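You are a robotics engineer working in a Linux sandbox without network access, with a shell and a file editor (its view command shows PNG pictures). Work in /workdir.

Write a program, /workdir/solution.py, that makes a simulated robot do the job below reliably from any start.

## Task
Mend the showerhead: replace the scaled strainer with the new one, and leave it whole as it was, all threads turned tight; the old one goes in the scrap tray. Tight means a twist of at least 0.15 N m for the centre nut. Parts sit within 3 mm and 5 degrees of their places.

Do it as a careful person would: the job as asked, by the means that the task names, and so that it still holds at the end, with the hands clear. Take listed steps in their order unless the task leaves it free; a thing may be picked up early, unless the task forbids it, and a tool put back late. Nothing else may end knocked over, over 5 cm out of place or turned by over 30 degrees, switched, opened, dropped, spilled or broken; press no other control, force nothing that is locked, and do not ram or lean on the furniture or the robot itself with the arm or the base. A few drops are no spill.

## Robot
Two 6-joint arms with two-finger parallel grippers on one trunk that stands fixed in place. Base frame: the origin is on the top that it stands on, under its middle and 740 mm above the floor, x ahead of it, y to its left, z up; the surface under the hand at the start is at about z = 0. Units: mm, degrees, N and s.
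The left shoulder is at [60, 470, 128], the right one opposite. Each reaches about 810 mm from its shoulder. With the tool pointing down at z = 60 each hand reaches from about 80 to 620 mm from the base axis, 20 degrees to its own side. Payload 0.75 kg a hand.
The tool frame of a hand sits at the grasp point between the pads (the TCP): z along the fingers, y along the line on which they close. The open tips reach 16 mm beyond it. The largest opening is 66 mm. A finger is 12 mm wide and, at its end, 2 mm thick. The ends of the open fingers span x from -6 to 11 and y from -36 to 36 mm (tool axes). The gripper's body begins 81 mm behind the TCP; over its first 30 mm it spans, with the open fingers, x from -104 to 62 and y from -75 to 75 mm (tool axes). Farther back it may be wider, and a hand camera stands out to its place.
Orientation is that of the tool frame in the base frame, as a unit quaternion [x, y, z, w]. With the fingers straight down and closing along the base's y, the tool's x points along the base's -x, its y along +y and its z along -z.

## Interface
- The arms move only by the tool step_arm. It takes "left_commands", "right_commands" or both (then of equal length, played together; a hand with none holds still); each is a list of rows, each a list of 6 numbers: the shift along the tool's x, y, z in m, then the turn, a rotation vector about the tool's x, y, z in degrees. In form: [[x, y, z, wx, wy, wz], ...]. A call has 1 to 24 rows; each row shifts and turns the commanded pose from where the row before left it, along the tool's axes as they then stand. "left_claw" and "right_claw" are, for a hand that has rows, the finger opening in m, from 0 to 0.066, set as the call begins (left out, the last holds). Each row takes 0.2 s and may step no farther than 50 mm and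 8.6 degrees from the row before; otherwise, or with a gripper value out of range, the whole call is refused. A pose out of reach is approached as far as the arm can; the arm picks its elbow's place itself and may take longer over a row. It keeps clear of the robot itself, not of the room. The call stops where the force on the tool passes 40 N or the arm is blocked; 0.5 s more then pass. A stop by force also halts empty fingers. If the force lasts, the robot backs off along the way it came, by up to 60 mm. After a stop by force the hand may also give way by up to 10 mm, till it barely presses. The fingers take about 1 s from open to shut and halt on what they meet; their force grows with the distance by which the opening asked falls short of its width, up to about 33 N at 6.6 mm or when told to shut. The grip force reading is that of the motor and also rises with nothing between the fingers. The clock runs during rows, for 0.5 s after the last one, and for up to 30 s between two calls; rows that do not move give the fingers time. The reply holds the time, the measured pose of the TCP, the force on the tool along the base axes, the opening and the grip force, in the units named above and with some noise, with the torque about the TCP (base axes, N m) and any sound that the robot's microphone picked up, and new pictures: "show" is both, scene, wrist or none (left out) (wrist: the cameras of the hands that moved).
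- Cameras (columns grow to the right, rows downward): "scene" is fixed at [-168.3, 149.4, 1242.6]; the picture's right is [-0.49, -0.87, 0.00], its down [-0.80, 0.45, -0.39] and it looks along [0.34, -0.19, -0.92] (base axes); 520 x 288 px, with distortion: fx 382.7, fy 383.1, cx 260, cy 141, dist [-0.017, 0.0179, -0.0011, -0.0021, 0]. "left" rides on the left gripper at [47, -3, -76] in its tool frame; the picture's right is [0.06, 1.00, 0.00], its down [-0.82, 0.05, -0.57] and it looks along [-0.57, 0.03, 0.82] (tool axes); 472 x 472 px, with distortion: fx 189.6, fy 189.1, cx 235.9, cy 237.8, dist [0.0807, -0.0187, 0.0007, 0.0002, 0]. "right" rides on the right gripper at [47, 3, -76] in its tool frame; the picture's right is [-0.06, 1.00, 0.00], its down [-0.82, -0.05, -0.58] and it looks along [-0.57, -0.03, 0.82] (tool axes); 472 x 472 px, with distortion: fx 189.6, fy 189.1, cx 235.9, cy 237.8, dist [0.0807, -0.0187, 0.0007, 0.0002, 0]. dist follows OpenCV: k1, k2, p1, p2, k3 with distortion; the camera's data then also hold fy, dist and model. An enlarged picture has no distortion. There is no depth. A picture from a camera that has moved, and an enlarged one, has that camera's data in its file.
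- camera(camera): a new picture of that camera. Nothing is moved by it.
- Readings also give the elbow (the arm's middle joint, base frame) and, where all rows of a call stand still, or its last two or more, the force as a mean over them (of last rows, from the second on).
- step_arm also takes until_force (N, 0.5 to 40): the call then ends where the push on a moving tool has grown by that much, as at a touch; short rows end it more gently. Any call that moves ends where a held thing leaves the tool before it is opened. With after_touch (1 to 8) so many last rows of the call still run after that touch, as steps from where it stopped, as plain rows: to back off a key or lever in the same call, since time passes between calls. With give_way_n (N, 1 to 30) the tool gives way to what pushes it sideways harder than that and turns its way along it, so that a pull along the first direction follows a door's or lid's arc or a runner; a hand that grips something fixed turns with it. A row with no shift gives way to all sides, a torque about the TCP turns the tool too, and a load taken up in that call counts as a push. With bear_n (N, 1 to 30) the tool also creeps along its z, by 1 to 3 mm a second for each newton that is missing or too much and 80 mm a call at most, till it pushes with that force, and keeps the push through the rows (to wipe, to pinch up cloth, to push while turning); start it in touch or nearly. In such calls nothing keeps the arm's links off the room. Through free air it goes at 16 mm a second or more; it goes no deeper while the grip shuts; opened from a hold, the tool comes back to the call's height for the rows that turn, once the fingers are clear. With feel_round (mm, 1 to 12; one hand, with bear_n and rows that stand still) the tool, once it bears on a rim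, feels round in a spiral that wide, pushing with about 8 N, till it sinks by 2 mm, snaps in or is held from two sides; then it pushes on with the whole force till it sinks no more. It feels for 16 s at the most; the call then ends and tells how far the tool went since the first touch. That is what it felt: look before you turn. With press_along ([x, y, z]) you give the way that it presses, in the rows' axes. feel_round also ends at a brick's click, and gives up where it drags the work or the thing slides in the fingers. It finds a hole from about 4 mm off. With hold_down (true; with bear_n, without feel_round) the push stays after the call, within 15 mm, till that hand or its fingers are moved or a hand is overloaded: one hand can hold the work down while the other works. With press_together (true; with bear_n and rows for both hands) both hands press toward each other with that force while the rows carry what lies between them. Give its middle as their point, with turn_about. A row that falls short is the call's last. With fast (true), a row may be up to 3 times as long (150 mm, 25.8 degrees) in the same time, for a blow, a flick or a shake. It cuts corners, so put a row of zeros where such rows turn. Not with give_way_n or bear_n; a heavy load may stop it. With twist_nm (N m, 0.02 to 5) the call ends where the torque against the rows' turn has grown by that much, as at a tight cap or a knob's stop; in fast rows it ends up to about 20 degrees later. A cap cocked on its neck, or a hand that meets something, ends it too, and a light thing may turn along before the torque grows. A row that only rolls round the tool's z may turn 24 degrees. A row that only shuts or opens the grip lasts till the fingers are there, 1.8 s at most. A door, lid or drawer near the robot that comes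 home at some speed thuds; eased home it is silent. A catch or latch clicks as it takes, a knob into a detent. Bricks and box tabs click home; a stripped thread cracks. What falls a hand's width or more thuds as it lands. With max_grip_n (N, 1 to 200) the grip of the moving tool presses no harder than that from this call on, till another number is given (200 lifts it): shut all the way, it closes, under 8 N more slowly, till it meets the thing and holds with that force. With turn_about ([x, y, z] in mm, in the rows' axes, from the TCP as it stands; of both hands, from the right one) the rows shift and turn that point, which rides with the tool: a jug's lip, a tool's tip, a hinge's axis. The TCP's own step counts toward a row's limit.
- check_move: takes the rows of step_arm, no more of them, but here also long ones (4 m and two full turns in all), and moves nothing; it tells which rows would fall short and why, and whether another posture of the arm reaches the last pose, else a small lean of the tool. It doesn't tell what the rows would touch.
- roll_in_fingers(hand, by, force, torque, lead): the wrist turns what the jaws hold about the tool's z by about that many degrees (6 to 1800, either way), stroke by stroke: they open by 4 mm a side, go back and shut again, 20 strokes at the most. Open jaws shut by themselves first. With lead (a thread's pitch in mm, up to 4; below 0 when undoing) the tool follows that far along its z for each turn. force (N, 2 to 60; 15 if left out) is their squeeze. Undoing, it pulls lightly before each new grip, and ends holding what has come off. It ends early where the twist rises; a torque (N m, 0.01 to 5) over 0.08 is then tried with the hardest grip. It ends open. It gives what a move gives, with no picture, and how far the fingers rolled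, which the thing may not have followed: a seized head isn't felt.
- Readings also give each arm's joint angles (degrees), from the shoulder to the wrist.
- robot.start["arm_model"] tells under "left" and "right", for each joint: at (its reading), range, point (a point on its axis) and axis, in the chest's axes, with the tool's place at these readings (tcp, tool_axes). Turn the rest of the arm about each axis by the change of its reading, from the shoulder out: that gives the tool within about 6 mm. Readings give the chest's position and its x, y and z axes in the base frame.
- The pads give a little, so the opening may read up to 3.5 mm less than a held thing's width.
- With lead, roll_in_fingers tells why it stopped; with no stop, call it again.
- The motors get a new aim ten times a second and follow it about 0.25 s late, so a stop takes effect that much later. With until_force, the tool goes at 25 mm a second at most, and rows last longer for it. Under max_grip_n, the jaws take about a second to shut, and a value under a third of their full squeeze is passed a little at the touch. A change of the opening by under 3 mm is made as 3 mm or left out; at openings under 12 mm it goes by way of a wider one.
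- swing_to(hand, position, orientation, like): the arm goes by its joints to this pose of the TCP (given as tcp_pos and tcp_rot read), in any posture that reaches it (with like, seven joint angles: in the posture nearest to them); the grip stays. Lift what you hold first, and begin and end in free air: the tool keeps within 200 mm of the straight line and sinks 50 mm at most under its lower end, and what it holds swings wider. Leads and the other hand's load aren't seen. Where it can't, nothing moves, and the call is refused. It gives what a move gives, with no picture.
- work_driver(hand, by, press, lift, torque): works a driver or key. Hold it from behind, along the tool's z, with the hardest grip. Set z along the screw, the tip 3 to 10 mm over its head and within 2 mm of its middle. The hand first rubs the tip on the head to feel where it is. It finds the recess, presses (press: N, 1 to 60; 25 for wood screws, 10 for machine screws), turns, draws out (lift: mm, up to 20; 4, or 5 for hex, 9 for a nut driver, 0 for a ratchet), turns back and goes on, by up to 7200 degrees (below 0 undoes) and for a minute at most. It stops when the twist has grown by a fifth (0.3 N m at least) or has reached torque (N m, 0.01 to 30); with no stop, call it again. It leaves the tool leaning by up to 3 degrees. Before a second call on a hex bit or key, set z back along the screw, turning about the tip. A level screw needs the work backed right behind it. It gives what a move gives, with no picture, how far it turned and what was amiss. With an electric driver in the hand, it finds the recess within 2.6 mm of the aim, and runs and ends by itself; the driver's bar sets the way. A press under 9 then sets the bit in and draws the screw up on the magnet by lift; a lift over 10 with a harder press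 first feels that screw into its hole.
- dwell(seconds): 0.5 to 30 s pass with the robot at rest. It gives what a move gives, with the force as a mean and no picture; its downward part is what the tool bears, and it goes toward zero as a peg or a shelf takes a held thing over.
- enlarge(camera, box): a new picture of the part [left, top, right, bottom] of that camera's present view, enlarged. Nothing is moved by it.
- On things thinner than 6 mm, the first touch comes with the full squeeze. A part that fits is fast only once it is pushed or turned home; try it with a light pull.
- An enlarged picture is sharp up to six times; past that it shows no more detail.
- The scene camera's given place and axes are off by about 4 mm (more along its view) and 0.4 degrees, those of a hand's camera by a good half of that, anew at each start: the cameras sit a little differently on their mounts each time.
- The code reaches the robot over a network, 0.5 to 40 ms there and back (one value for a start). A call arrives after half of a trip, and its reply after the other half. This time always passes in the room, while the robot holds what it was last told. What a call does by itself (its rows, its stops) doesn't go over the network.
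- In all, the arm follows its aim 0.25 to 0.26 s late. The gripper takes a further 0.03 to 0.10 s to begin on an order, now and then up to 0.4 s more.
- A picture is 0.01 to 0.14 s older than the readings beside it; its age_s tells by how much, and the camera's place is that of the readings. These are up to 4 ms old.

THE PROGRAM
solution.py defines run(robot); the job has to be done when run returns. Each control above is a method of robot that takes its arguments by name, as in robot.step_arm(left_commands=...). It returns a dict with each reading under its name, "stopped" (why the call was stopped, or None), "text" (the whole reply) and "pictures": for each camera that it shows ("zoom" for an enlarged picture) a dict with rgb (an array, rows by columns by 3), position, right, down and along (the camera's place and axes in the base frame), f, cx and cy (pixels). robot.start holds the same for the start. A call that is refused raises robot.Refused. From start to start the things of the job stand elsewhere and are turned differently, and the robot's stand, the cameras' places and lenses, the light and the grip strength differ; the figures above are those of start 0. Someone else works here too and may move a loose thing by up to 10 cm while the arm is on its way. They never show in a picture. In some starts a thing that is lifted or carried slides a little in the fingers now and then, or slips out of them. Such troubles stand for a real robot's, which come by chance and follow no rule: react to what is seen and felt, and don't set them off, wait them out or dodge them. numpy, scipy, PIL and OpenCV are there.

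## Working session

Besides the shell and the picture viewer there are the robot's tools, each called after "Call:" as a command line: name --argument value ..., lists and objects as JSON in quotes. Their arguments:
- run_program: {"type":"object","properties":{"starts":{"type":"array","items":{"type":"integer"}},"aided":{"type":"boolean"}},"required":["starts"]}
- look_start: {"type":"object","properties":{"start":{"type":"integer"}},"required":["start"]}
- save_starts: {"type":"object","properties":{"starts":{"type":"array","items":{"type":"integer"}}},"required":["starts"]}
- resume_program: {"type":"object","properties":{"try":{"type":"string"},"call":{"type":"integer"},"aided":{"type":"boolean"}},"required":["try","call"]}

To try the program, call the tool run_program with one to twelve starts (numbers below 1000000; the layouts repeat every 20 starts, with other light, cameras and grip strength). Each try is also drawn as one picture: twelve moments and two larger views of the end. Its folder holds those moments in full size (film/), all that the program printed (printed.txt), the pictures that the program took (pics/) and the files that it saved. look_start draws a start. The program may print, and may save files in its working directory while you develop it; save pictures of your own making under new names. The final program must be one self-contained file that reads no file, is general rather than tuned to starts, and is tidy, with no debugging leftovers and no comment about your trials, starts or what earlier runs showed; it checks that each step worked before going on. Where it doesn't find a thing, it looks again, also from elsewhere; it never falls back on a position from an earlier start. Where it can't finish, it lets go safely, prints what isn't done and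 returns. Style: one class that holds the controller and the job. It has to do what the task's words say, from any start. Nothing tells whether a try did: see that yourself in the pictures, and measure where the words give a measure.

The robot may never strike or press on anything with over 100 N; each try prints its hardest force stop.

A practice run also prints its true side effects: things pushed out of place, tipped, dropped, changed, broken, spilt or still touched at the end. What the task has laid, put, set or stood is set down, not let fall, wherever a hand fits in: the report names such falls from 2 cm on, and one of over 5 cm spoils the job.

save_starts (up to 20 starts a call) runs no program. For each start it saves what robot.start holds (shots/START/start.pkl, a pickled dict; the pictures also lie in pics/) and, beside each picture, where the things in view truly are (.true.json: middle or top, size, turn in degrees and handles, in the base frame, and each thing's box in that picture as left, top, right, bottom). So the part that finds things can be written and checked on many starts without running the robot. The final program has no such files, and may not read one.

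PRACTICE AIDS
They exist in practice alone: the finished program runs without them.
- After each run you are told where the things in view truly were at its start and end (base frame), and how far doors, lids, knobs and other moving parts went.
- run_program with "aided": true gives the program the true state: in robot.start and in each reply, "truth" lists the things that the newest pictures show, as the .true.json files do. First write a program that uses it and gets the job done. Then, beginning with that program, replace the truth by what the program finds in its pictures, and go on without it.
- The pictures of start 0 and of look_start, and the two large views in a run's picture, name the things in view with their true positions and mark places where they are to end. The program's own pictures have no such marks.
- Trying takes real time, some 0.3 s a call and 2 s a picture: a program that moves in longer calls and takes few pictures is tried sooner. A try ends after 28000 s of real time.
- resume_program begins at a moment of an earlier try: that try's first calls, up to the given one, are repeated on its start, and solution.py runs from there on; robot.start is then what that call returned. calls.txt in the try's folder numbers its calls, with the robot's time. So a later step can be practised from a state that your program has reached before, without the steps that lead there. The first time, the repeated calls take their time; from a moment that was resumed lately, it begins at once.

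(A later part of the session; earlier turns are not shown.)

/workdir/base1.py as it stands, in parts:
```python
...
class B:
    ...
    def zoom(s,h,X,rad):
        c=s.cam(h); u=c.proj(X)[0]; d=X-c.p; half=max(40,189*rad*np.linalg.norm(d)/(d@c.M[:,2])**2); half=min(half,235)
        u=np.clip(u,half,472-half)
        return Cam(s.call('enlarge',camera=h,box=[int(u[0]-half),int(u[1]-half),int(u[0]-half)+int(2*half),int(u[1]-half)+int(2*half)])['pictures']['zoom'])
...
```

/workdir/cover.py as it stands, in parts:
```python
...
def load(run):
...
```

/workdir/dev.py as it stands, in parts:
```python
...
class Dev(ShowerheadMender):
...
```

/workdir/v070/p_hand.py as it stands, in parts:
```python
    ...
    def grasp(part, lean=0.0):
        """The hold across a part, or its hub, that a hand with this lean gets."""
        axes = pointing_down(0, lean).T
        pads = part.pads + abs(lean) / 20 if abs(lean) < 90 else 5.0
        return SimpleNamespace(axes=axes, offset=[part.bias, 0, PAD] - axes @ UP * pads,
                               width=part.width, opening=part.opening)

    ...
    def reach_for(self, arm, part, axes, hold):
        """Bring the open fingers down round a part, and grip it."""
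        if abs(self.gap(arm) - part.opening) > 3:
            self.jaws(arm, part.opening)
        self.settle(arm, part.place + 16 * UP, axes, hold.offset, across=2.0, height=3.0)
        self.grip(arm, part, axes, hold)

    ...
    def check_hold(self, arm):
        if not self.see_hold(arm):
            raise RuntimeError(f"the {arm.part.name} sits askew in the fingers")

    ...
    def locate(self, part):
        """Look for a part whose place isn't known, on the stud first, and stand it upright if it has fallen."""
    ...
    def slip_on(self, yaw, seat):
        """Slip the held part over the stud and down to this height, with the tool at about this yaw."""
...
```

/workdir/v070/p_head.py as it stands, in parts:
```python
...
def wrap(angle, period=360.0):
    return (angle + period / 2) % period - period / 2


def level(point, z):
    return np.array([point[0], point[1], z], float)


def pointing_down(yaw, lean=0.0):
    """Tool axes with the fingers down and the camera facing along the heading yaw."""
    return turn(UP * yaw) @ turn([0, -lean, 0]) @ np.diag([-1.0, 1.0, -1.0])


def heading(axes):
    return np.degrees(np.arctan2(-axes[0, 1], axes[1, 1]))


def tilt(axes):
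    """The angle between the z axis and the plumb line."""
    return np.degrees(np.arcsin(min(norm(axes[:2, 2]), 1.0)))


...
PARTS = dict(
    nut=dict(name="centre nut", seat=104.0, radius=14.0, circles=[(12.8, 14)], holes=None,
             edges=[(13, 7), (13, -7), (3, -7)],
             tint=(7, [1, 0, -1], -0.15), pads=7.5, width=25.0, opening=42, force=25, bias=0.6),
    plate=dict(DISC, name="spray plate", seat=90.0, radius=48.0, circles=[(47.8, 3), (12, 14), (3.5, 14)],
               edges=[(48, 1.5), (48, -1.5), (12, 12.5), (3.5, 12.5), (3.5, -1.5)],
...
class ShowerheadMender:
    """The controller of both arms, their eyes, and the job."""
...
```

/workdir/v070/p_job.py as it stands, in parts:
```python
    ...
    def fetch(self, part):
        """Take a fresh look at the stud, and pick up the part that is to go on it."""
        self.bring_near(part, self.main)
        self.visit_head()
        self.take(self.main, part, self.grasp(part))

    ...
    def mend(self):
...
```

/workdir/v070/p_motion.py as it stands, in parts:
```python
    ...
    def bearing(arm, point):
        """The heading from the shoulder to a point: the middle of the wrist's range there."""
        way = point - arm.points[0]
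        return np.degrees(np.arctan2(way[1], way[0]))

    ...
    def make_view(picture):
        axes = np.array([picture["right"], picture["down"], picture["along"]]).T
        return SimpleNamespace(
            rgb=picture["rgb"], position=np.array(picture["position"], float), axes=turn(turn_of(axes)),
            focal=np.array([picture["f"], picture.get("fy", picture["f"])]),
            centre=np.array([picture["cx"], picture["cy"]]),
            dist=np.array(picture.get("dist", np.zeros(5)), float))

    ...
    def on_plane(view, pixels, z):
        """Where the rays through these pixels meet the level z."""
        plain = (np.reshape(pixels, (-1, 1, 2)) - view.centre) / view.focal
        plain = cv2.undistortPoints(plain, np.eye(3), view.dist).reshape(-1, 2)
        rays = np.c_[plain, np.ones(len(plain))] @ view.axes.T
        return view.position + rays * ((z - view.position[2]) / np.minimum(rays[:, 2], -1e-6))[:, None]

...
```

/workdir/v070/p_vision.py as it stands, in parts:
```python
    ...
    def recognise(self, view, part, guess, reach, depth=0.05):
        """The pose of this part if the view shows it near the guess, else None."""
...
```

View /workdir/runs/071_start203/film.png

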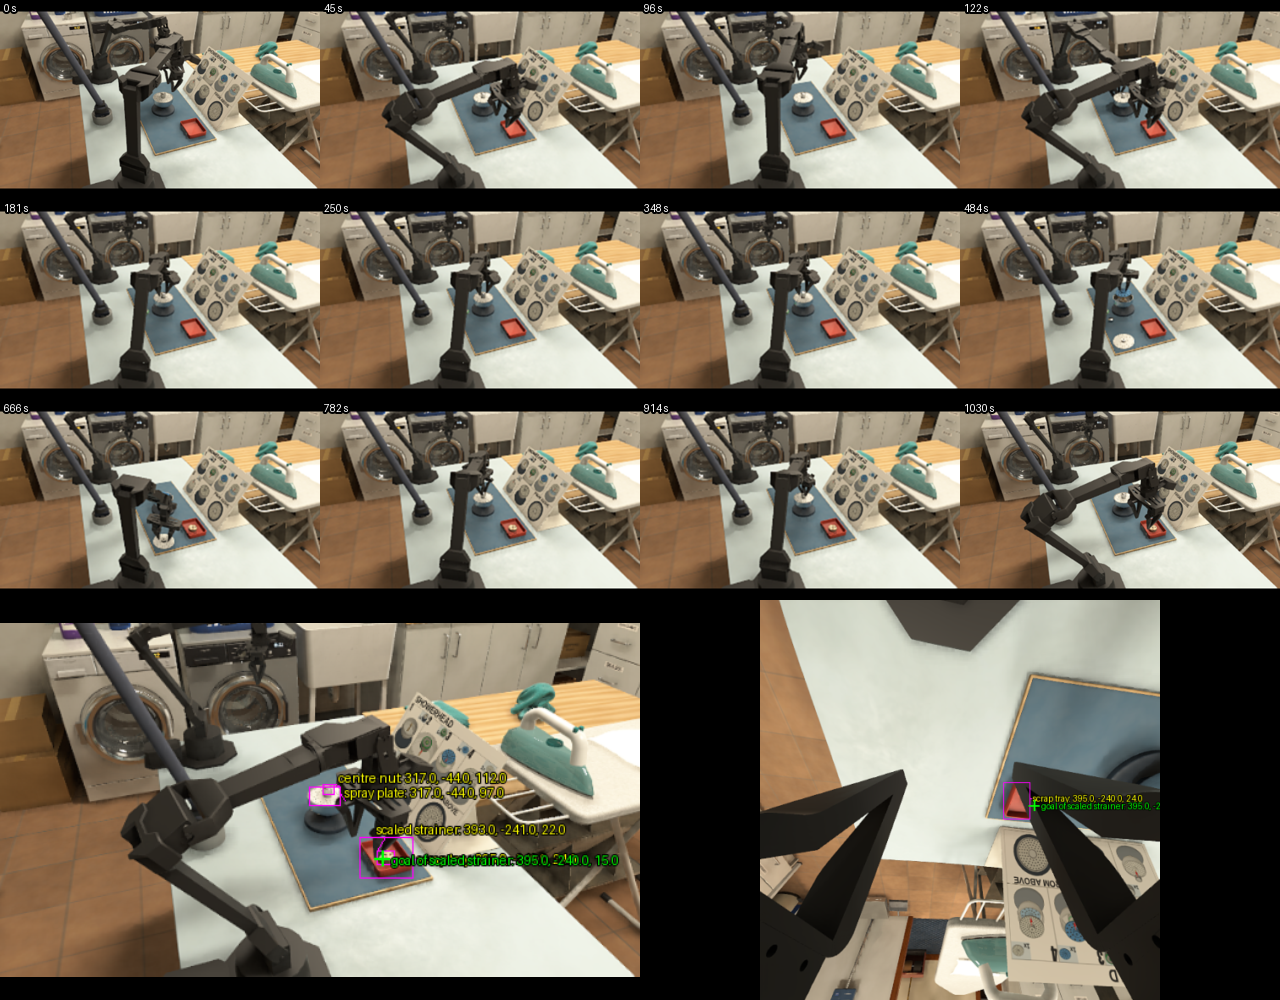

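```bash
cd /workdir
cat > solution.py <<'E'
def run(robot):
    seen = {}
    for camera in ("scene", "left", "right"):
        for thing in robot.camera(camera=camera).get("truth", []):
            seen[str(thing.get("name"))] = thing
    for step in range(3):
        reply = robot.step_arm(right_commands=[[0, 0.012, 0, 0, 0, 0]] * 10, show="both")
        for thing in reply.get("truth", []):
            seen[str(thing.get("name"))] = thing
    for name, thing in seen.items():
        print(name, {k: v for k, v in thing.items() if k not in ("name", "box", "size")})
E
cat > spyaw.py <<'E'
import glob,cv2,numpy as np,os,json,importlib.util,sys
from types import SimpleNamespace
sp=importlib.util.spec_from_file_location('s','v070/solution.py'); S=importlib.util.module_from_spec(sp); sp.loader.exec_module(S)
b=S.ShowerheadMender.__new__(S.ShowerheadMender)
b.parts=[SimpleNamespace(**z,place=None,axes=np.eye(3),yaw=None,spot=None,fitted=True) for z in S.PARTS.values()]
b.nut,b.plate,b.spreader,b.old,b.new=b.parts
run,x,y=sys.argv[1],float(sys.argv[2]),float(sys.argv[3])
for f in sorted(glob.glob(f'runs/{run}/pics/*zoom.png')):
    n=int(os.path.basename(f)[:3])
    if n<45: continue
    j=json.load(open(f[:-4]+'.json')); j['rgb']=cv2.imread(f)[...,::-1].copy()
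    v=b.make_view(j); c=b.on_plane(v,np.array([[v.rgb.shape[1]/2,v.rgb.shape[0]/2]]),95)[0]
    if np.hypot(c[0]-x,c[1]-y)>45: continue
    for part in (b.plate,b.spreader):
        s=b.recognise(v,part,S.level(c,part.seat),20,8)
        if s: print(n,part.name,np.round(s.place,1),'yaw %.1f tilt %.1f'%(S.wrap(S.heading(s.axes),part.period),S.tilt(s.axes)),'cam',np.round(v.position))
E
python3 spyaw.py 071_start208 365 10; echo; python3 spyaw.py 071_start203 315 -40 | tail -26
```

```text
48 spray plate [359.9   5.4  98.8] yaw 4.0 tilt 4.7 cam [322. 154. 269.]
52 spray plate [365.7   8.2 100.7] yaw 4.2 tilt 5.0 cam [270. 144. 195.]
54 spray plate [358.5   1.   97.1] yaw 3.4 tilt 3.9 cam [317.  72. 266.]
57 spray plate [363.    5.7  95.3] yaw 3.2 tilt 3.9 cam [351. -32. 229.]
61 spray plate [360.6   3.2  95.8] yaw 3.2 tilt 3.4 cam [334.  46. 225.]
65 spray plate [359.1   6.6  95.5] yaw 3.2 tilt 3.4 cam [410.  20. 226.]
87 spray plate [368.1  -5.8 103. ] yaw 3.0 tilt 4.3 cam [282. 194. 357.]
101 spray plate [359.6   6.9  95.5] yaw 3.2 tilt 3.4 cam [411.   9. 227.]
103 spray plate [359.6   6.9  95.6] yaw 3.2 tilt 3.5 cam [412.   9. 227.]
104 spray plate [359.4   6.8  95.5] yaw 3.2 tilt 3.5 cam [412.   9. 227.]
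124 spray plate [359.9   7.8  95.4] yaw 3.8 tilt 3.5 cam [410.   9. 205.]
147 spray plate [360.1   7.8  95.2] yaw 3.6 tilt 3.4 cam [411.   8. 200.]
148 spray plate [360.1   7.7  95.3] yaw 3.8 tilt 3.5 cam [411.   8. 200.]
166 spray plate [360.2   8.1  95.5] yaw 3.5 tilt 3.5 cam [410.  10. 200.]
167 spray plate [360.2   7.9  95.1] yaw 3.8 tilt 3.6 cam [410.  10. 200.]
180 spray plate [360.1   7.9  95.5] yaw 3.7 tilt 3.5 cam [410.  10. 200.]
181 spray plate [360.    8.   95.5] yaw 3.8 tilt 3.6 cam [410.  10. 200.]
198 spray plate [360.2   8.   95.5] yaw 3.7 tilt 3.5 cam [410.  10. 202.]
219 spray plate [360.    7.7  95.3] yaw 3.6 tilt 3.5 cam [410.  10. 205.]
235 spray plate [360.2   8.2  95.4] yaw 3.6 tilt 3.4 cam [410.  11. 199.]
249 spray plate [360.2   8.2  95.4] yaw 3.5 tilt 3.4 cam [411.  10. 200.]
264 spray plate [362.5   6.9  95.4] yaw 3.6 tilt 3.9 cam [361. -34. 225.]
282 spray plate [360.3   3.1  95.4] yaw 3.3 tilt 3.4 cam [335.  46. 232.]
283 spray plate [360.2   3.2  95.4] yaw 3.4 tilt 3.4 cam [335.  46. 232.]
310 water spreader [359.5   2.5  82.9] yaw 3.4 tilt 3.0 cam [333.  48. 232.]
311 water spreader [359.5   2.5  82.9] yaw 3.4 tilt 3.0 cam [333.  48. 232.]
493 water spreader [360.4   3.2  82.5] yaw 3.6 tilt 3.0 cam [335.  46. 226.]
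494 water spreader [360.5   3.2  82.6] yaw 3.6 tilt 3.1 cam [335.  46. 226.]
497 water spreader [360.1   2.9  82.8] yaw 3.5 tilt 3.0 cam [334.  46. 232.]
536 spray plate [359.9   3.4  95.6] yaw 7.4 tilt 3.4 cam [334.  46. 230.]
537 spray plate [359.9   3.4  95.5] yaw 7.4 tilt 3.4 cam [334.  46. 230.]
548 spray plate [361.8   5.   95.7] yaw 15.7 tilt 3.4 cam [336.  45. 190.]
554 spray plate [360.3   3.8  95.4] yaw 3.5 tilt 3.4 cam [334.  48. 231.]
555 spray plate [360.3   3.8  95.4] yaw 3.5 tilt 3.4 cam [334.  48. 231.]
557 spray plate [360.2   3.2  95.4] yaw 3.5 tilt 3.4 cam [334.  48. 233.]
573 spray plate [364.1   5.5  96.5] yaw 4.4 tilt 3.5 cam [284. 116. 231.]
592 spray plate [362.7   7.7  94.6] yaw 4.1 tilt 4.0 cam [358. -37. 212.]
615 spray plate [363.2   8.3  95. ] yaw 4.2 tilt 4.0 cam [361. -33. 202.]
637 spray plate [363.    8.   95.1] yaw 3.9 tilt 3.9 cam [362. -33. 208.]
655 spray plate [362.6   8.1  95.2] yaw 4.2 tilt 3.9 cam [359. -34. 210.]
689 spray plate [363.7   9.3  95.3] yaw 5.1 tilt 3.9 cam [361. -32. 206.]
709 spray plate [363.8   9.4  95.1] yaw 5.3 tilt 3.9 cam [361. -33. 206.]
710 spray plate [363.9   9.6  95.1] yaw 5.1 tilt 3.8 cam [362. -33. 206.]
731 spray plate [363.7   9.5  95.3] yaw 5.2 tilt 3.9 cam [360. -33. 206.]
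732 spray plate [363.6   9.7  95.2] yaw 5.1 tilt 3.9 cam [360. -33. 206.]
777 spray plate [363.2  10.1  95.4] yaw 5.0 tilt 3.9 cam [362. -32. 207.]
793 spray plate [361.4   6.   95.7] yaw 4.4 tilt 3.5 cam [339.  51. 205.]

336 water spreader [319.6 -40.7  77.1] yaw -0.5 tilt 4.0 cam [289. -77. 225.]
337 water spreader [319.5 -40.7  77.2] yaw -0.5 tilt 4.0 cam [289. -77. 225.]
341 water spreader [319.6 -40.8  76.8] yaw -0.5 tilt 4.0 cam [290. -75. 226.]
342 water spreader [319.5 -40.8  77. ] yaw -0.5 tilt 4.1 cam [290. -75. 226.]
478 water spreader [320.8 -42.1  77.1] yaw 4.9 tilt 4.0 cam [290. -77. 227.]
479 water spreader [320.9 -42.   77.3] yaw 4.9 tilt 3.7 cam [290. -77. 227.]
481 water spreader [320.8 -42.1  76.9] yaw 4.9 tilt 4.0 cam [289. -77. 229.]
514 spray plate [319.5 -41.6  90. ] yaw 3.9 tilt 3.5 cam [288. -76. 229.]
515 spray plate [319.5 -41.6  90. ] yaw 3.9 tilt 3.6 cam [288. -76. 229.]
517 spray plate [319.5 -41.6  90. ] yaw 3.9 tilt 3.6 cam [288. -76. 229.]
533 spray plate [313.2 -37.8  89.8] yaw 4.5 tilt 3.4 cam [ 246. -152.  228.]
554 spray plate [320.4 -37.2  90.4] yaw 4.7 tilt 3.5 cam [357. -21. 205.]
555 spray plate [320.4 -37.3  90.2] yaw 4.3 tilt 3.5 cam [357. -21. 205.]
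572 spray plate [320.4 -37.2  89.9] yaw 6.2 tilt 3.5 cam [358. -22. 206.]
591 spray plate [320.2 -37.4  90. ] yaw 4.8 tilt 3.5 cam [358. -22. 204.]
608 spray plate [320.2 -37.2  89.9] yaw 6.3 tilt 3.5 cam [358. -22. 202.]
609 spray plate [319.9 -37.2  89.9] yaw 4.7 tilt 3.4 cam [358. -22. 202.]
628 spray plate [320.1 -37.2  90.3] yaw 6.3 tilt 3.5 cam [358. -23. 202.]
629 spray plate [320.2 -37.3  90. ] yaw 4.5 tilt 3.4 cam [358. -23. 202.]
645 spray plate [321.5 -40.   90. ] yaw 2.4 tilt 3.4 cam [361. -26. 199.]
676 spray plate [322.6 -40.5  90.1] yaw 2.2 tilt 3.5 cam [360. -25. 202.]
677 spray plate [322.6 -40.8  90.1] yaw 0.5 tilt 3.4 cam [360. -25. 202.]
723 spray plate [322.  -40.9  90. ] yaw 1.6 tilt 3.4 cam [360. -25. 201.]
724 spray plate [322.2 -41.   90.1] yaw 0.5 tilt 3.3 cam [360. -25. 201.]
742 spray plate [320.  -44.8  89.8] yaw -2.0 tilt 3.6 cam [290. -81. 197.]
743 spray plate [319.9 -44.3  89.6] yaw -0.7 tilt 3.5 cam [290. -81. 197.]
```

Call:
resume_program --try "071_start203" --call 732 --aided true

```text
start 203: the program ran to its end; ended at 1037 s after 6 calls; force stops 0; side effects: none; picture: runs/072_start203/film.png
truly, at the start (base frame, mm): new strainer middle [321.0, 81.0, 18.0], turned 136.0 degrees; spray plate middle [315.0, -40.0, 97.0], turned -90.0 degrees; centre nut middle [315.0, -40.0, 112.0], turned -90.0 degrees; scrap tray top [395.0, -240.0, 15.0], turned -90.0 degrees; showerhead middle [315.0, -40.0, 63.0], turned -90.0 degrees; scrap tray middle [395.0, -240.0, 24.0], turned -90.0 degrees; showerhead work board middle [325.0, -40.0, 6.0], turned -90.0 degrees; showerhead leaflet middle [600.0, -71.0, 133.0], turned -91.0 degrees
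truly, at the end (base frame, mm): spray plate middle [317.0, -44.0, 97.0], turned -96.0 degrees; centre nut middle [317.0, -44.0, 112.0], turned 97.0 degrees; scaled strainer middle [393.0, -241.0, 22.0], turned -145.0 degrees; scrap tray top [395.0, -240.0, 15.0], turned -90.0 degrees; showerhead middle [317.0, -44.0, 63.0], turned -94.0 degrees; showerhead work board middle [325.0, -40.0, 6.0], turned -90.0 degrees; scrap tray middle [395.0, -240.0, 24.0], turned -90.0 degrees
new strainer {'centre': [317.0, -44.0, 70.0], 'yaw': -81.0, 'tilt': 0, 'foot_top_z': [63.0, 77.0]}
spray plate {'centre': [317.0, -44.0, 97.0], 'yaw': -96.0, 'tilt': 0, 'foot_top_z': [90.0, 104.0]}
centre nut {'centre': [317.0, -44.0, 112.0], 'yaw': 97.0, 'tilt': 0, 'foot_top_z': [104.0, 121.0]}
scaled strainer {'centre': [393.0, -241.0, 22.0], 'yaw': -145.0, 'tilt': 0, 'foot_top_z': [15.0, 29.0]}
scrap tray {'centre': [395.0, -240.0, 24.0], 'yaw': -90.0, 'tilt': 0, 'foot_top_z': [11.0, 36.0]}
showerhead {'centre': [317.0, -44.0, 63.0], 'yaw': -94.0, 'tilt': 0, 'foot_top_z': [11.0, 115.0]}
showerhead work board {'centre': [325.0, -40.0, 6.0], 'yaw': -90.0, 'tilt': 0, 'foot_top_z': [0.0, 11.0]}
```

```bash
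cd /workdir && cp v070/solution.py solution.py && cat mk.py jall.py dev.py && cat spin.py creep2.py | head -80; ls j*.py; df -h . | tail -1; sed -n 505,545p runs/071_start208/calls.txt | tr '\n' ';'
```

```text
import sys,pickle,base64,glob,zlib
# mk.py job.py [rundir call]...
s=''.join(open(f).read() for f in open('parts.txt').read().split())+open('dev.py').read()+open(sys.argv[1]).read()
S={}
for run,i in zip(sys.argv[2::2],sys.argv[3::2]):
    L=pickle.load(open(sorted(glob.glob('runs/'+run) or glob.glob('runs/'+run+'*'))[-1]+'/log.pkl','rb'))
    S[[e[2]['time'] for e in L[:int(i)+1] if 'time' in e[2]][-1]]=base64.b64encode(L[int(i)][3])
if S: s=s.replace('STATE=None','STATE=%r'%S); print(list(S))
open('solution.py','w').write(s)
def job(b): b.mend()

import pickle, contextlib, traceback, base64, sys
np.set_printoptions(suppress=True,precision=2,linewidth=200)
STATE=None
def fmt(x):
    if isinstance(x,SimpleNamespace): return '<%s %s %.2f>'%(x.place,turn_of(x.axes).round(1) if tilt(x.axes)>0 else '',x.share)
    if isinstance(x,float): return '%.2f'%x
    if isinstance(x,tuple): return '('+' '.join(map(fmt,x))+')'
    return str(x)
class Dev(ShowerheadMender):
    def __init__(s,robot):
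        s.log=[]
        if STATE:
            s.__dict__.update(pickle.loads(base64.b64decode(STATE[min(STATE,key=lambda t:abs(t-robot.start['time']))]))); s.robot=robot; s.state=robot.start
            s.board=grid(np.array([300,0,BOARD]),100,4.0); s.bare=np.unpackbits(s.bare)[:201*201].reshape(201,201)>0 if hasattr(s,'bare') else np.zeros((201,201),bool)
            for a in (s.left,s.right): a.lens.rgb=np.zeros((472,472,3),np.uint8); a.limits[4,0]=np.radians(14)
            for p,z in zip(s.parts,PARTS.values()): vars(p).update(z)
            for a in (s.left,s.right):
                if a.part and s.state['stopped']: a.aim=s.joints(a)
                if a.part: vars(a.hold).setdefault('width',a.part.width); vars(a.hold).setdefault('opening',a.part.opening)
        else: super().__init__(robot)
        s.note('start',{},robot.start)
    def debug(s,*a): print('  ',len(s.log)-1,*map(fmt,a))
    def note(s,n,k,r):
        r=dict(r); r['pictures']={c:{**p,'rgb':cv2.imencode('.jpg',p['rgb'],[1,95,cv2.IMWRITE_JPEG_SAMPLING_FACTOR,cv2.IMWRITE_JPEG_SAMPLING_FACTOR_444])[1]} for c,p in (r.get('pictures') or {}).items()}
        keep=[a.lens.rgb for a in (s.left,s.right)]
        s.left.lens.rgb=s.right.lens.rgb=None
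        s.log.append((n,k,r,pickle.dumps({k:np.packbits(v) if k=='bare' else v for k,v in s.__dict__.items() if k not in('log','robot','state','board')})))
        s.left.lens.rgb,s.right.lens.rgb=keep
    def call(s,n,**k):
        r=super().call(n,**k); s.note(n,k,r)
        x={k:v for k,v in r.items() if not k.startswith(('left_','right_','chest','stopped in')) and 'allow' not in k and k not in('truth','text','time','pictures') and v}
        if x: print('  #',len(s.log)-1,x)
        return r
    def attempt(s,step,*a):
        print('==',len(s.log)-1,'t',s.state['time'],step.__name__,*[x.name for x in a])
        def wrapped(*a):
            try: step(*a)
            except RuntimeError as e:
                where=' '.join(f.name for f in traceback.extract_tb(e.__traceback__)[1:]); print('!!',len(s.log)-1,where); print(len(s.log)-1,where,':',e,file=REAL); raise
        return super().attempt(wrapped,*a)
    def let_go(s):
        try: super().let_go()
        except RuntimeError as e:
            where=' '.join(f.name for f in traceback.extract_tb(e.__traceback__)[1:]); print('!!',len(s.log)-1,where); print(len(s.log)-1,where,':',e,file=REAL); raise
    def say(s,a,tag=''):
        p,M=s.pose(a); h=a.name
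        print(len(s.log)-1,tag,'p',p.round(1),'tilt',np.degrees(M[:2,2]).round(1),'yaw %.1f'%heading(M),'lag',np.degrees(a.aim-s.joints(a)).round(1),'F',s.state[h+'_force'],s.state[h+'_ft_torque'][2],'gap',s.gap(a))
    def tr(s,*names):
        for _,_,r,_ in s.log[::-1]:
            if r.get('truth'):
                for t in r['truth']:
                    if 'centre' in t and (any(n in t['name'] for n in names) or not names): print('    ',t['name'],t['centre'],t['size'],t['yaw'],t['tilt'],t['foot_top_z'])
                return
def run(robot):
    global REAL
    b=Dev(robot); REAL=sys.stdout
    with open('out.txt','w') as f, contextlib.redirect_stdout(f):
        try: job(b)
        except Exception: traceback.print_exc(file=f)
        finally: pickle.dump(b.log,open('log.pkl','wb'))
    print(open('out.txt').read().splitlines()[-1][:200])
import pickle,glob,sys,numpy as np,importlib.util
sp=importlib.util.spec_from_file_location('s','solution.py'); S=importlib.util.module_from_spec(sp); sp.loader.exec_module(S)
np.set_printoptions(precision=1,suppress=True,linewidth=200)
for d in sorted(sum([glob.glob('runs/%s*'%a) for a in sys.argv[1:]],[])):
    L=pickle.load(open(d+'/log.pkl','rb'))
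    Sx=[l.split() for l in open(d+'/out.txt') if ' screwed ' in l]
    if not Sx: continue
    def T(i,n): return next((t for t in L[i][2].get('truth') or [] if t['name']==n and 'centre' in t),None)
    last=None
    for i in range(int(Sx[0][0]),len(L)):
        t=T(i,'spray plate')
        if t and last is not None and abs(t['yaw']-last)>2.5:
            print('==',d)
            for j in range(i-7,i+2):
                b=S.ShowerheadMender.__new__(S.ShowerheadMender); b.__dict__.update(pickle.loads(L[j][3])); b.state=[e[2] for e in L[:j+1] if 'left_tcp_pos' in e[2]][-1]
                a=b.main; p,M=b.pose(a); k=L[j][1]; R=np.array(k.get(a.name+'_commands',[[0]*6])); n=T(j,'centre nut'); q=T(j,'spray plate')
                print(j,L[j][0][:4],len(R),'roll %.0f'%R[:,5].sum(),k.get(a.name+'_claw'),'tips',p+M@S.TIPS-b.head,'tilt %.1f'%S.tilt(M),'gap',b.gap(a),'nut',n and (n['centre'],n['yaw'],n['tilt']),'plate',q and (q['centre'],q['yaw'],q['tilt']))
        if t: last=t['yaw']
import pickle,glob,sys,numpy as np,importlib.util
sp=importlib.util.spec_from_file_location('s','v063/solution.py'); S=importlib.util.module_from_spec(sp); sp.loader.exec_module(S)
N=int(sys.argv[1])
for d in sorted(sum([glob.glob('runs/%s*'%a) for a in sys.argv[2:]],[])):
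    L=pickle.load(open(d+'/log.pkl','rb')); O=[l.split() for l in open(d+'/out.txt')]
    def z(j):
        b=S.ShowerheadMender.__new__(S.ShowerheadMender); b.__dict__.update(pickle.loads(L[j][3])); b.state=[e[2] for e in L[:j+1] if 'left_tcp_pos' in e[2]][-1]
        p,M=b.pose(b.main); return (p+M@S.TIPS)[2]-104
    for e in [int(l[0]) for l in O if 'screwed' in l][1:][-N:]:
        s=max(j for j in range(e) if 'max_grip_n' in L[j][1])
        print('%-13s'%d[5:],' '.join('%.1f'%z(j) for j in range(s+1,e+1) if j<s+3 or 'twist_nm' in L[j][1]))
j1.py
j127.py
j2.py
j3.py
j4.py
j5.py
j6.py
j7.py
jall.py
jcreep.py
jdeep.py
jdrop.py
jinj.py
jloc.py
jprobe.py
jspin.py
jspot.py
jtq.py
/dev/vda        252G   10G   72G  13% /
505 761.1 s enlarge;506 761.2 s enlarge;507 762.6 s step_arm;508 762.6 s enlarge;509 765.4 s step_arm;510 767.9 s step_arm;511 767.9 s enlarge;512 769.8 s step_arm;513 769.8 s enlarge;514 772.3 s step_arm;515 774.2 s step_arm;516 774.9 s step_arm;517 776.4 s step_arm;518 777.1 s step_arm;519 778.9 s step_arm;520 778.9 s enlarge;521 782.1 s step_arm;522 784.3 s step_arm;523 784.3 s enlarge;524 789.4 s step_arm;525 790.8 s step_arm;526 790.8 s enlarge;527 793.0 s step_arm;528 794.0 s step_arm;529 794.0 s enlarge;530 795.2 s step_arm;531 796.1 s step_arm;532 798.1 s step_arm;533 799.0 s step_arm;534 800.9 s step_arm;535 801.8 s step_arm;536 803.7 s step_arm;537 804.7 s step_arm;538 806.6 s step_arm;539 807.3 s step_arm;540 808.4 s step_arm;541 811.5 s step_arm;542 811.6 s enlarge;543 811.7 s enlarge;544 813.9 s step_arm;545 814.6 s step_arm;
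```

```bash
cd /workdir && cat jspin.py; grep -n "def refit(self" -A32 p_job.py; cat > discs.py <<'E'
import pickle,glob,sys
for d in sorted(sum([glob.glob('runs/%s*'%a) for a in sys.argv[1:]],[])):
    L=pickle.load(open(d+'/log.pkl','rb'))
    marks={int(l.split()[1]):' '.join(l.split()[4:]) for l in open(d+'/out.txt') if l.startswith('==')}
    s=min([i for i,m in marks.items() if m=='refit water spreader'] or [0]); last={}; o=[]
    for i in range(s,len(L)):
        if i in marks: o.append('\n   [%s]'%marks[i])
        if 'max_grip_n' in L[i][1]: o.append('G')
        for t in L[i][2].get('truth') or []:
            n=t['name']
            if n in('water spreader','spray plate','showerhead') and 'centre' in t and 60<t['centre'][2]<{'water spreader':85,'spray plate':99,'showerhead':70}[n]:
                v=t['yaw'] if n!='showerhead' else (t['centre'][0],t['centre'][1],t['yaw'])
                if last.get(n)!=v: o.append('%d:%s%s'%(i,{'water spreader':'W','spray plate':'P','showerhead':'H'}[n],v))
                last[n]=v
    print(d,' '.join(o))
E
python3 discs.py 062 069 | grep -v -E "check_tray|withdraw"
```

```text
def spun(b,yaw,seat):
    ShowerheadMender.slip_on(b,yaw+{77.0:-9,90.0:12}.get(seat,0),seat)
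Dev.slip_on=spun
def job(b): b.mend()
186:    def refit(self, part):
187-        """Put a part on the stud, and see that it sits and is turned as it was."""
188-        arm = self.main
189-        self.locate(part)
190-        if not part.fitted:
191-            self.fetch(part)
192-            yaw = self.bearing(arm, self.head)
193-            if part.yaw is not None:
194-                swing = wrap(part.yaw + heading(arm.hold.axes.T) - yaw)
195-                yaw += swing if abs(swing) < 160 else wrap(swing, part.period)
196-            self.slip_on(yaw, part.seat)
197-        for corrections_left in (2, 1, 0):
198-            if arm.part:
199-                self.release(arm)
200-                self.move(arm, self.overhead(arm, self.head, self.pose(arm)[1]), step=5.0)
201-            self.visit_head()
202-            if not self.on_stud(part) or part.place[2] > part.seat + 3:
203-                raise RuntimeError(f"the {part.name} is not in its seat")
204-            if part.yaw is None or abs(self.misturn(part, part.axes)) < 2.5 or not corrections_left:
205-                return
206-            self.reach_for(arm, part, pointing_down(self.bearing(arm, self.head)), self.grasp(part))
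207-            # The grip itself may turn the hub.
208-            self.check_hold(arm)
209-            self.twist(arm, -self.misturn(part, self.pose(arm)[1] @ arm.hold.axes), pace=2.0)
210-
211-    @staticmethod
212-    def misturn(part, axes):
213-        """How far the holes of a disc with these axes are turned from where they were."""
214-        return wrap(heading(axes) - part.yaw, part.period)
215-
216-    def check_tray(self):
217-        """See that the old strainer still lies in the tray, and put it there if not."""
218-        arm = self.find_tray()
runs/062_start132 
   [refit water spreader] 360:H(315.0, 11.0, -90.0) G 386:W-98.0 G 403:W-90.0 
   [refit spray plate] G G 490:P-75.0 G 503:P-81.0 506:P-89.0 
   [refit_nut] G 538:W-91.0 538:P-88.0 G G G G G G G G 666:P-89.0 G G 
runs/062_start148 
   [refit water spreader] 462:H(365.0, 10.0, -90.0) G 497:W-99.0 498:W-98.0 G 514:W-90.0 
   [refit spray plate] G 548:P-77.0 G 565:P-79.0 568:P-90.0 570:P-89.0 
   [refit_nut] G 604:W-89.0 604:P-88.0 604:H(366.0, 11.0, -89.0) G G 632:H(365.0, 11.0, -89.0) G 638:H(366.0, 11.0, -89.0) G G G 668:W-88.0 671:W-89.0 671:H(365.0, 11.0, -89.0) G G G G G G 727:P-89.0 G G 
runs/062_start45 
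   [refit water spreader] 331:H(315.0, -90.0, -90.0) G 356:W-100.0 G 372:W-90.0 
   [refit spray plate] G 401:P-83.0 G 415:P-90.0 
   [refit_nut] G G G G G G G G G 
runs/062_start53 
   [refit water spreader] 341:H(315.0, 110.0, -90.0) G 380:W-98.0 G 394:W-90.0 
   [refit spray plate] G 425:P-78.0 G 439:W-91.0 439:P-90.0 
   [refit_nut] G 473:W-90.0 473:P-89.0 G G G G G 531:H(315.0, 109.0, -90.0) G G G 572:H(316.0, 109.0, -90.0) 598:P-90.0 G 622:W-91.0 G 
runs/062_start67 
   [refit water spreader] 376:H(365.0, 10.0, -90.0) G 410:W-91.0 
   [refit spray plate] G 442:P-77.0 G 453:W-92.0 453:P-81.0 458:P-90.0 
   [refit_nut] G G G G G G G G G G G G G G 602:P-91.0 G G G G 669:W-93.0 
runs/069_start105 
   [refit water spreader] 374:H(315.0, -90.0, -90.0) G 407:W-92.0 
   [refit spray plate] G 440:P-90.0 
   [refit_nut] G 457:W-93.0 G G G G G G G 625:P-91.0 G 
runs/069_start122 
   [refit water spreader] 395:H(265.0, -40.0, -90.0) G 435:W-91.0 
   [refit spray plate] G 478:P-90.0 
   [refit_nut] G 522:W-92.0 522:P-88.0 522:H(265.0, -39.0, -90.0) G G 539:H(265.0, -40.0, -90.0) 542:H(265.0, -39.0, -90.0) G G G G G 649:H(265.0, -40.0, -90.0) 650:W-93.0 650:P-89.0 651:H(265.0, -40.0, -91.0) 656:H(266.0, -40.0, -91.0) G 681:H(265.0, -40.0, -91.0) 695:H(266.0, -40.0, -91.0) G 
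runs/069_start127 
   [refit water spreader] 435:H(365.0, 10.0, -90.0) G 513:W-60.0 515:W-59.0 
   [refit spray plate] G 553:P-89.0 
   [refit_nut] G G G G G G G 696:H(365.0, 11.0, -90.0) 697:H(365.0, 10.0, -90.0) G G 746:W-60.0 G G 
runs/069_start148 
   [refit water spreader] 461:H(365.0, 10.0, -90.0) G 492:W-79.0 494:W-80.0 G 503:W-79.0 506:W-89.0 508:W-92.0 509:W-91.0 
   [refit spray plate] G 552:P-81.0 G 566:P-79.0 G 570:W-92.0 G 576:W-91.0 579:W-92.0 579:P-90.0 
   [refit_nut] G G G G G G G G G G G G G 847:P-91.0 
runs/069_start180 
   [refit water spreader] 377:H(265.0, -39.0, -90.0) G 415:W-90.0 
   [refit spray plate] G 446:P-90.0 447:W-91.0 
   [refit_nut] G G G G G G G 627:H(265.0, -40.0, -90.0) 628:H(265.0, -39.0, -90.0) 631:H(265.0, -40.0, -90.0) 632:H(265.0, -39.0, -90.0) G 646:H(265.0, -40.0, -90.0) 667:H(265.0, -39.0, -90.0) 672:W-92.0 G 
runs/069_start189 
   [refit water spreader] 412:H(215.0, 60.0, -90.0) G 437:W-90.0 
   [refit spray plate] G 474:P-90.0 
   [refit_nut] G 504:H(215.0, 59.0, -90.0) 511:H(215.0, 60.0, -90.0) 519:H(215.0, 59.0, -90.0) G 531:W-89.0 531:P-91.0 G G G G G G 648:H(215.0, 60.0, -90.0) 650:H(215.0, 59.0, -90.0) 651:H(215.0, 60.0, -90.0) 667:W-90.0 675:P-92.0 G G 
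runs/069_start53 
   [refit water spreader] 349:H(315.0, 110.0, -90.0) G 376:W-89.0 
   [refit spray plate] G 406:P-90.0 
   [refit_nut] G 447:H(315.0, 109.0, -90.0) G G G G G G G 565:H(316.0, 109.0, -90.0) G 588:W-91.0 588:P-88.0 G G 652:P-89.0 657:W-92.0 664:P-90.0 
runs/069_start56 
   [refit water spreader] 350:H(365.0, -90.0, -90.0) G 381:W-90.0 
   [refit spray plate] G 411:P-90.0 
   [refit_nut] G 449:P-92.0 G G G G G 546:P-93.0 546:H(365.0, -90.0, -91.0) G G G G 
runs/069_start61 
   [refit water spreader] 381:H(315.0, 10.0, -90.0) G 406:W-90.0 407:W-89.0 
   [refit spray plate] G 445:P-89.0 
   [refit_nut] G G G G 540:W-90.0 G G G G G G G G 
runs/069_start67 
   [refit water spreader] 389:H(365.0, 10.0, -90.0) G 420:W-89.0 
   [refit spray plate] G 456:P-90.0 
   [refit_nut] G G G G G G G G 612:P-89.0 G G 682:P-90.0 
```

```bash
cd /workdir && python3 - <<'E'
s=open('p_job.py').read()
s=s.replace('''        arm = self.main
        self.locate(part)
        if not part.fitted:
            self.fetch(part)
            yaw = self.bearing(arm, self.head)
            if part.yaw''','''        arm = self.main
        self.locate(part)
        yaw = self.bearing(arm, self.head)
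        if not part.fitted:
            self.fetch(part)
            if part.yaw''')
s=s.replace('''            self.reach_for(arm, part, pointing_down(self.bearing(arm, self.head)), self.grasp(part))
            # The grip itself may turn the hub.
            self.check_hold(arm)''','''            # The grip itself may turn the hub, though least where the pads have held it before.
            self.reach_for(arm, part, pointing_down(yaw), self.grasp(part))
            self.check_hold(arm)''')
s=s.replace("yaw += swing if abs(swing) < 160 else","yaw += swing if abs(swing) < 150 else")
open('p_job.py','w').write(s)
E
diff p_job.py v070/p_job.py; python3 - <<'E'
import pickle,numpy as np
L=pickle.load(open('/workdir/runs/069_start53/log.pkl','rb')); print(L[0][2]['arm_model']['right']['range'])
E
cat > jspin.py <<'E'
def spun(b,yaw,seat):
    ShowerheadMender.slip_on(b,yaw+{77.0:-5,90.0:6}.get(seat,0),seat)
Dev.slip_on=spun
def job(b): b.mend()
E
python3 mk.py jspin.py
```

```text
190d189
<         yaw = self.bearing(arm, self.head)
192a192
>             yaw = self.bearing(arm, self.head)
195c195
<                 yaw += swing if abs(swing) < 150 else wrap(swing, part.period)
---
>                 yaw += swing if abs(swing) < 160 else wrap(swing, part.period)
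206,207c206,207
<             # The grip itself may turn the hub, though least where the pads have held it before.
<             self.reach_for(arm, part, pointing_down(yaw), self.grasp(part))
---
>             self.reach_for(arm, part, pointing_down(self.bearing(arm, self.head)), self.grasp(part))
>             # The grip itself may turn the hub.
[[-175.0, 175.0], [-104.0, 70.0], [0.0, 0.0], [2.0, 178.0], [-175.0, 175.0], [-105.0, 126.0], [-175.0, 175.0]]
```

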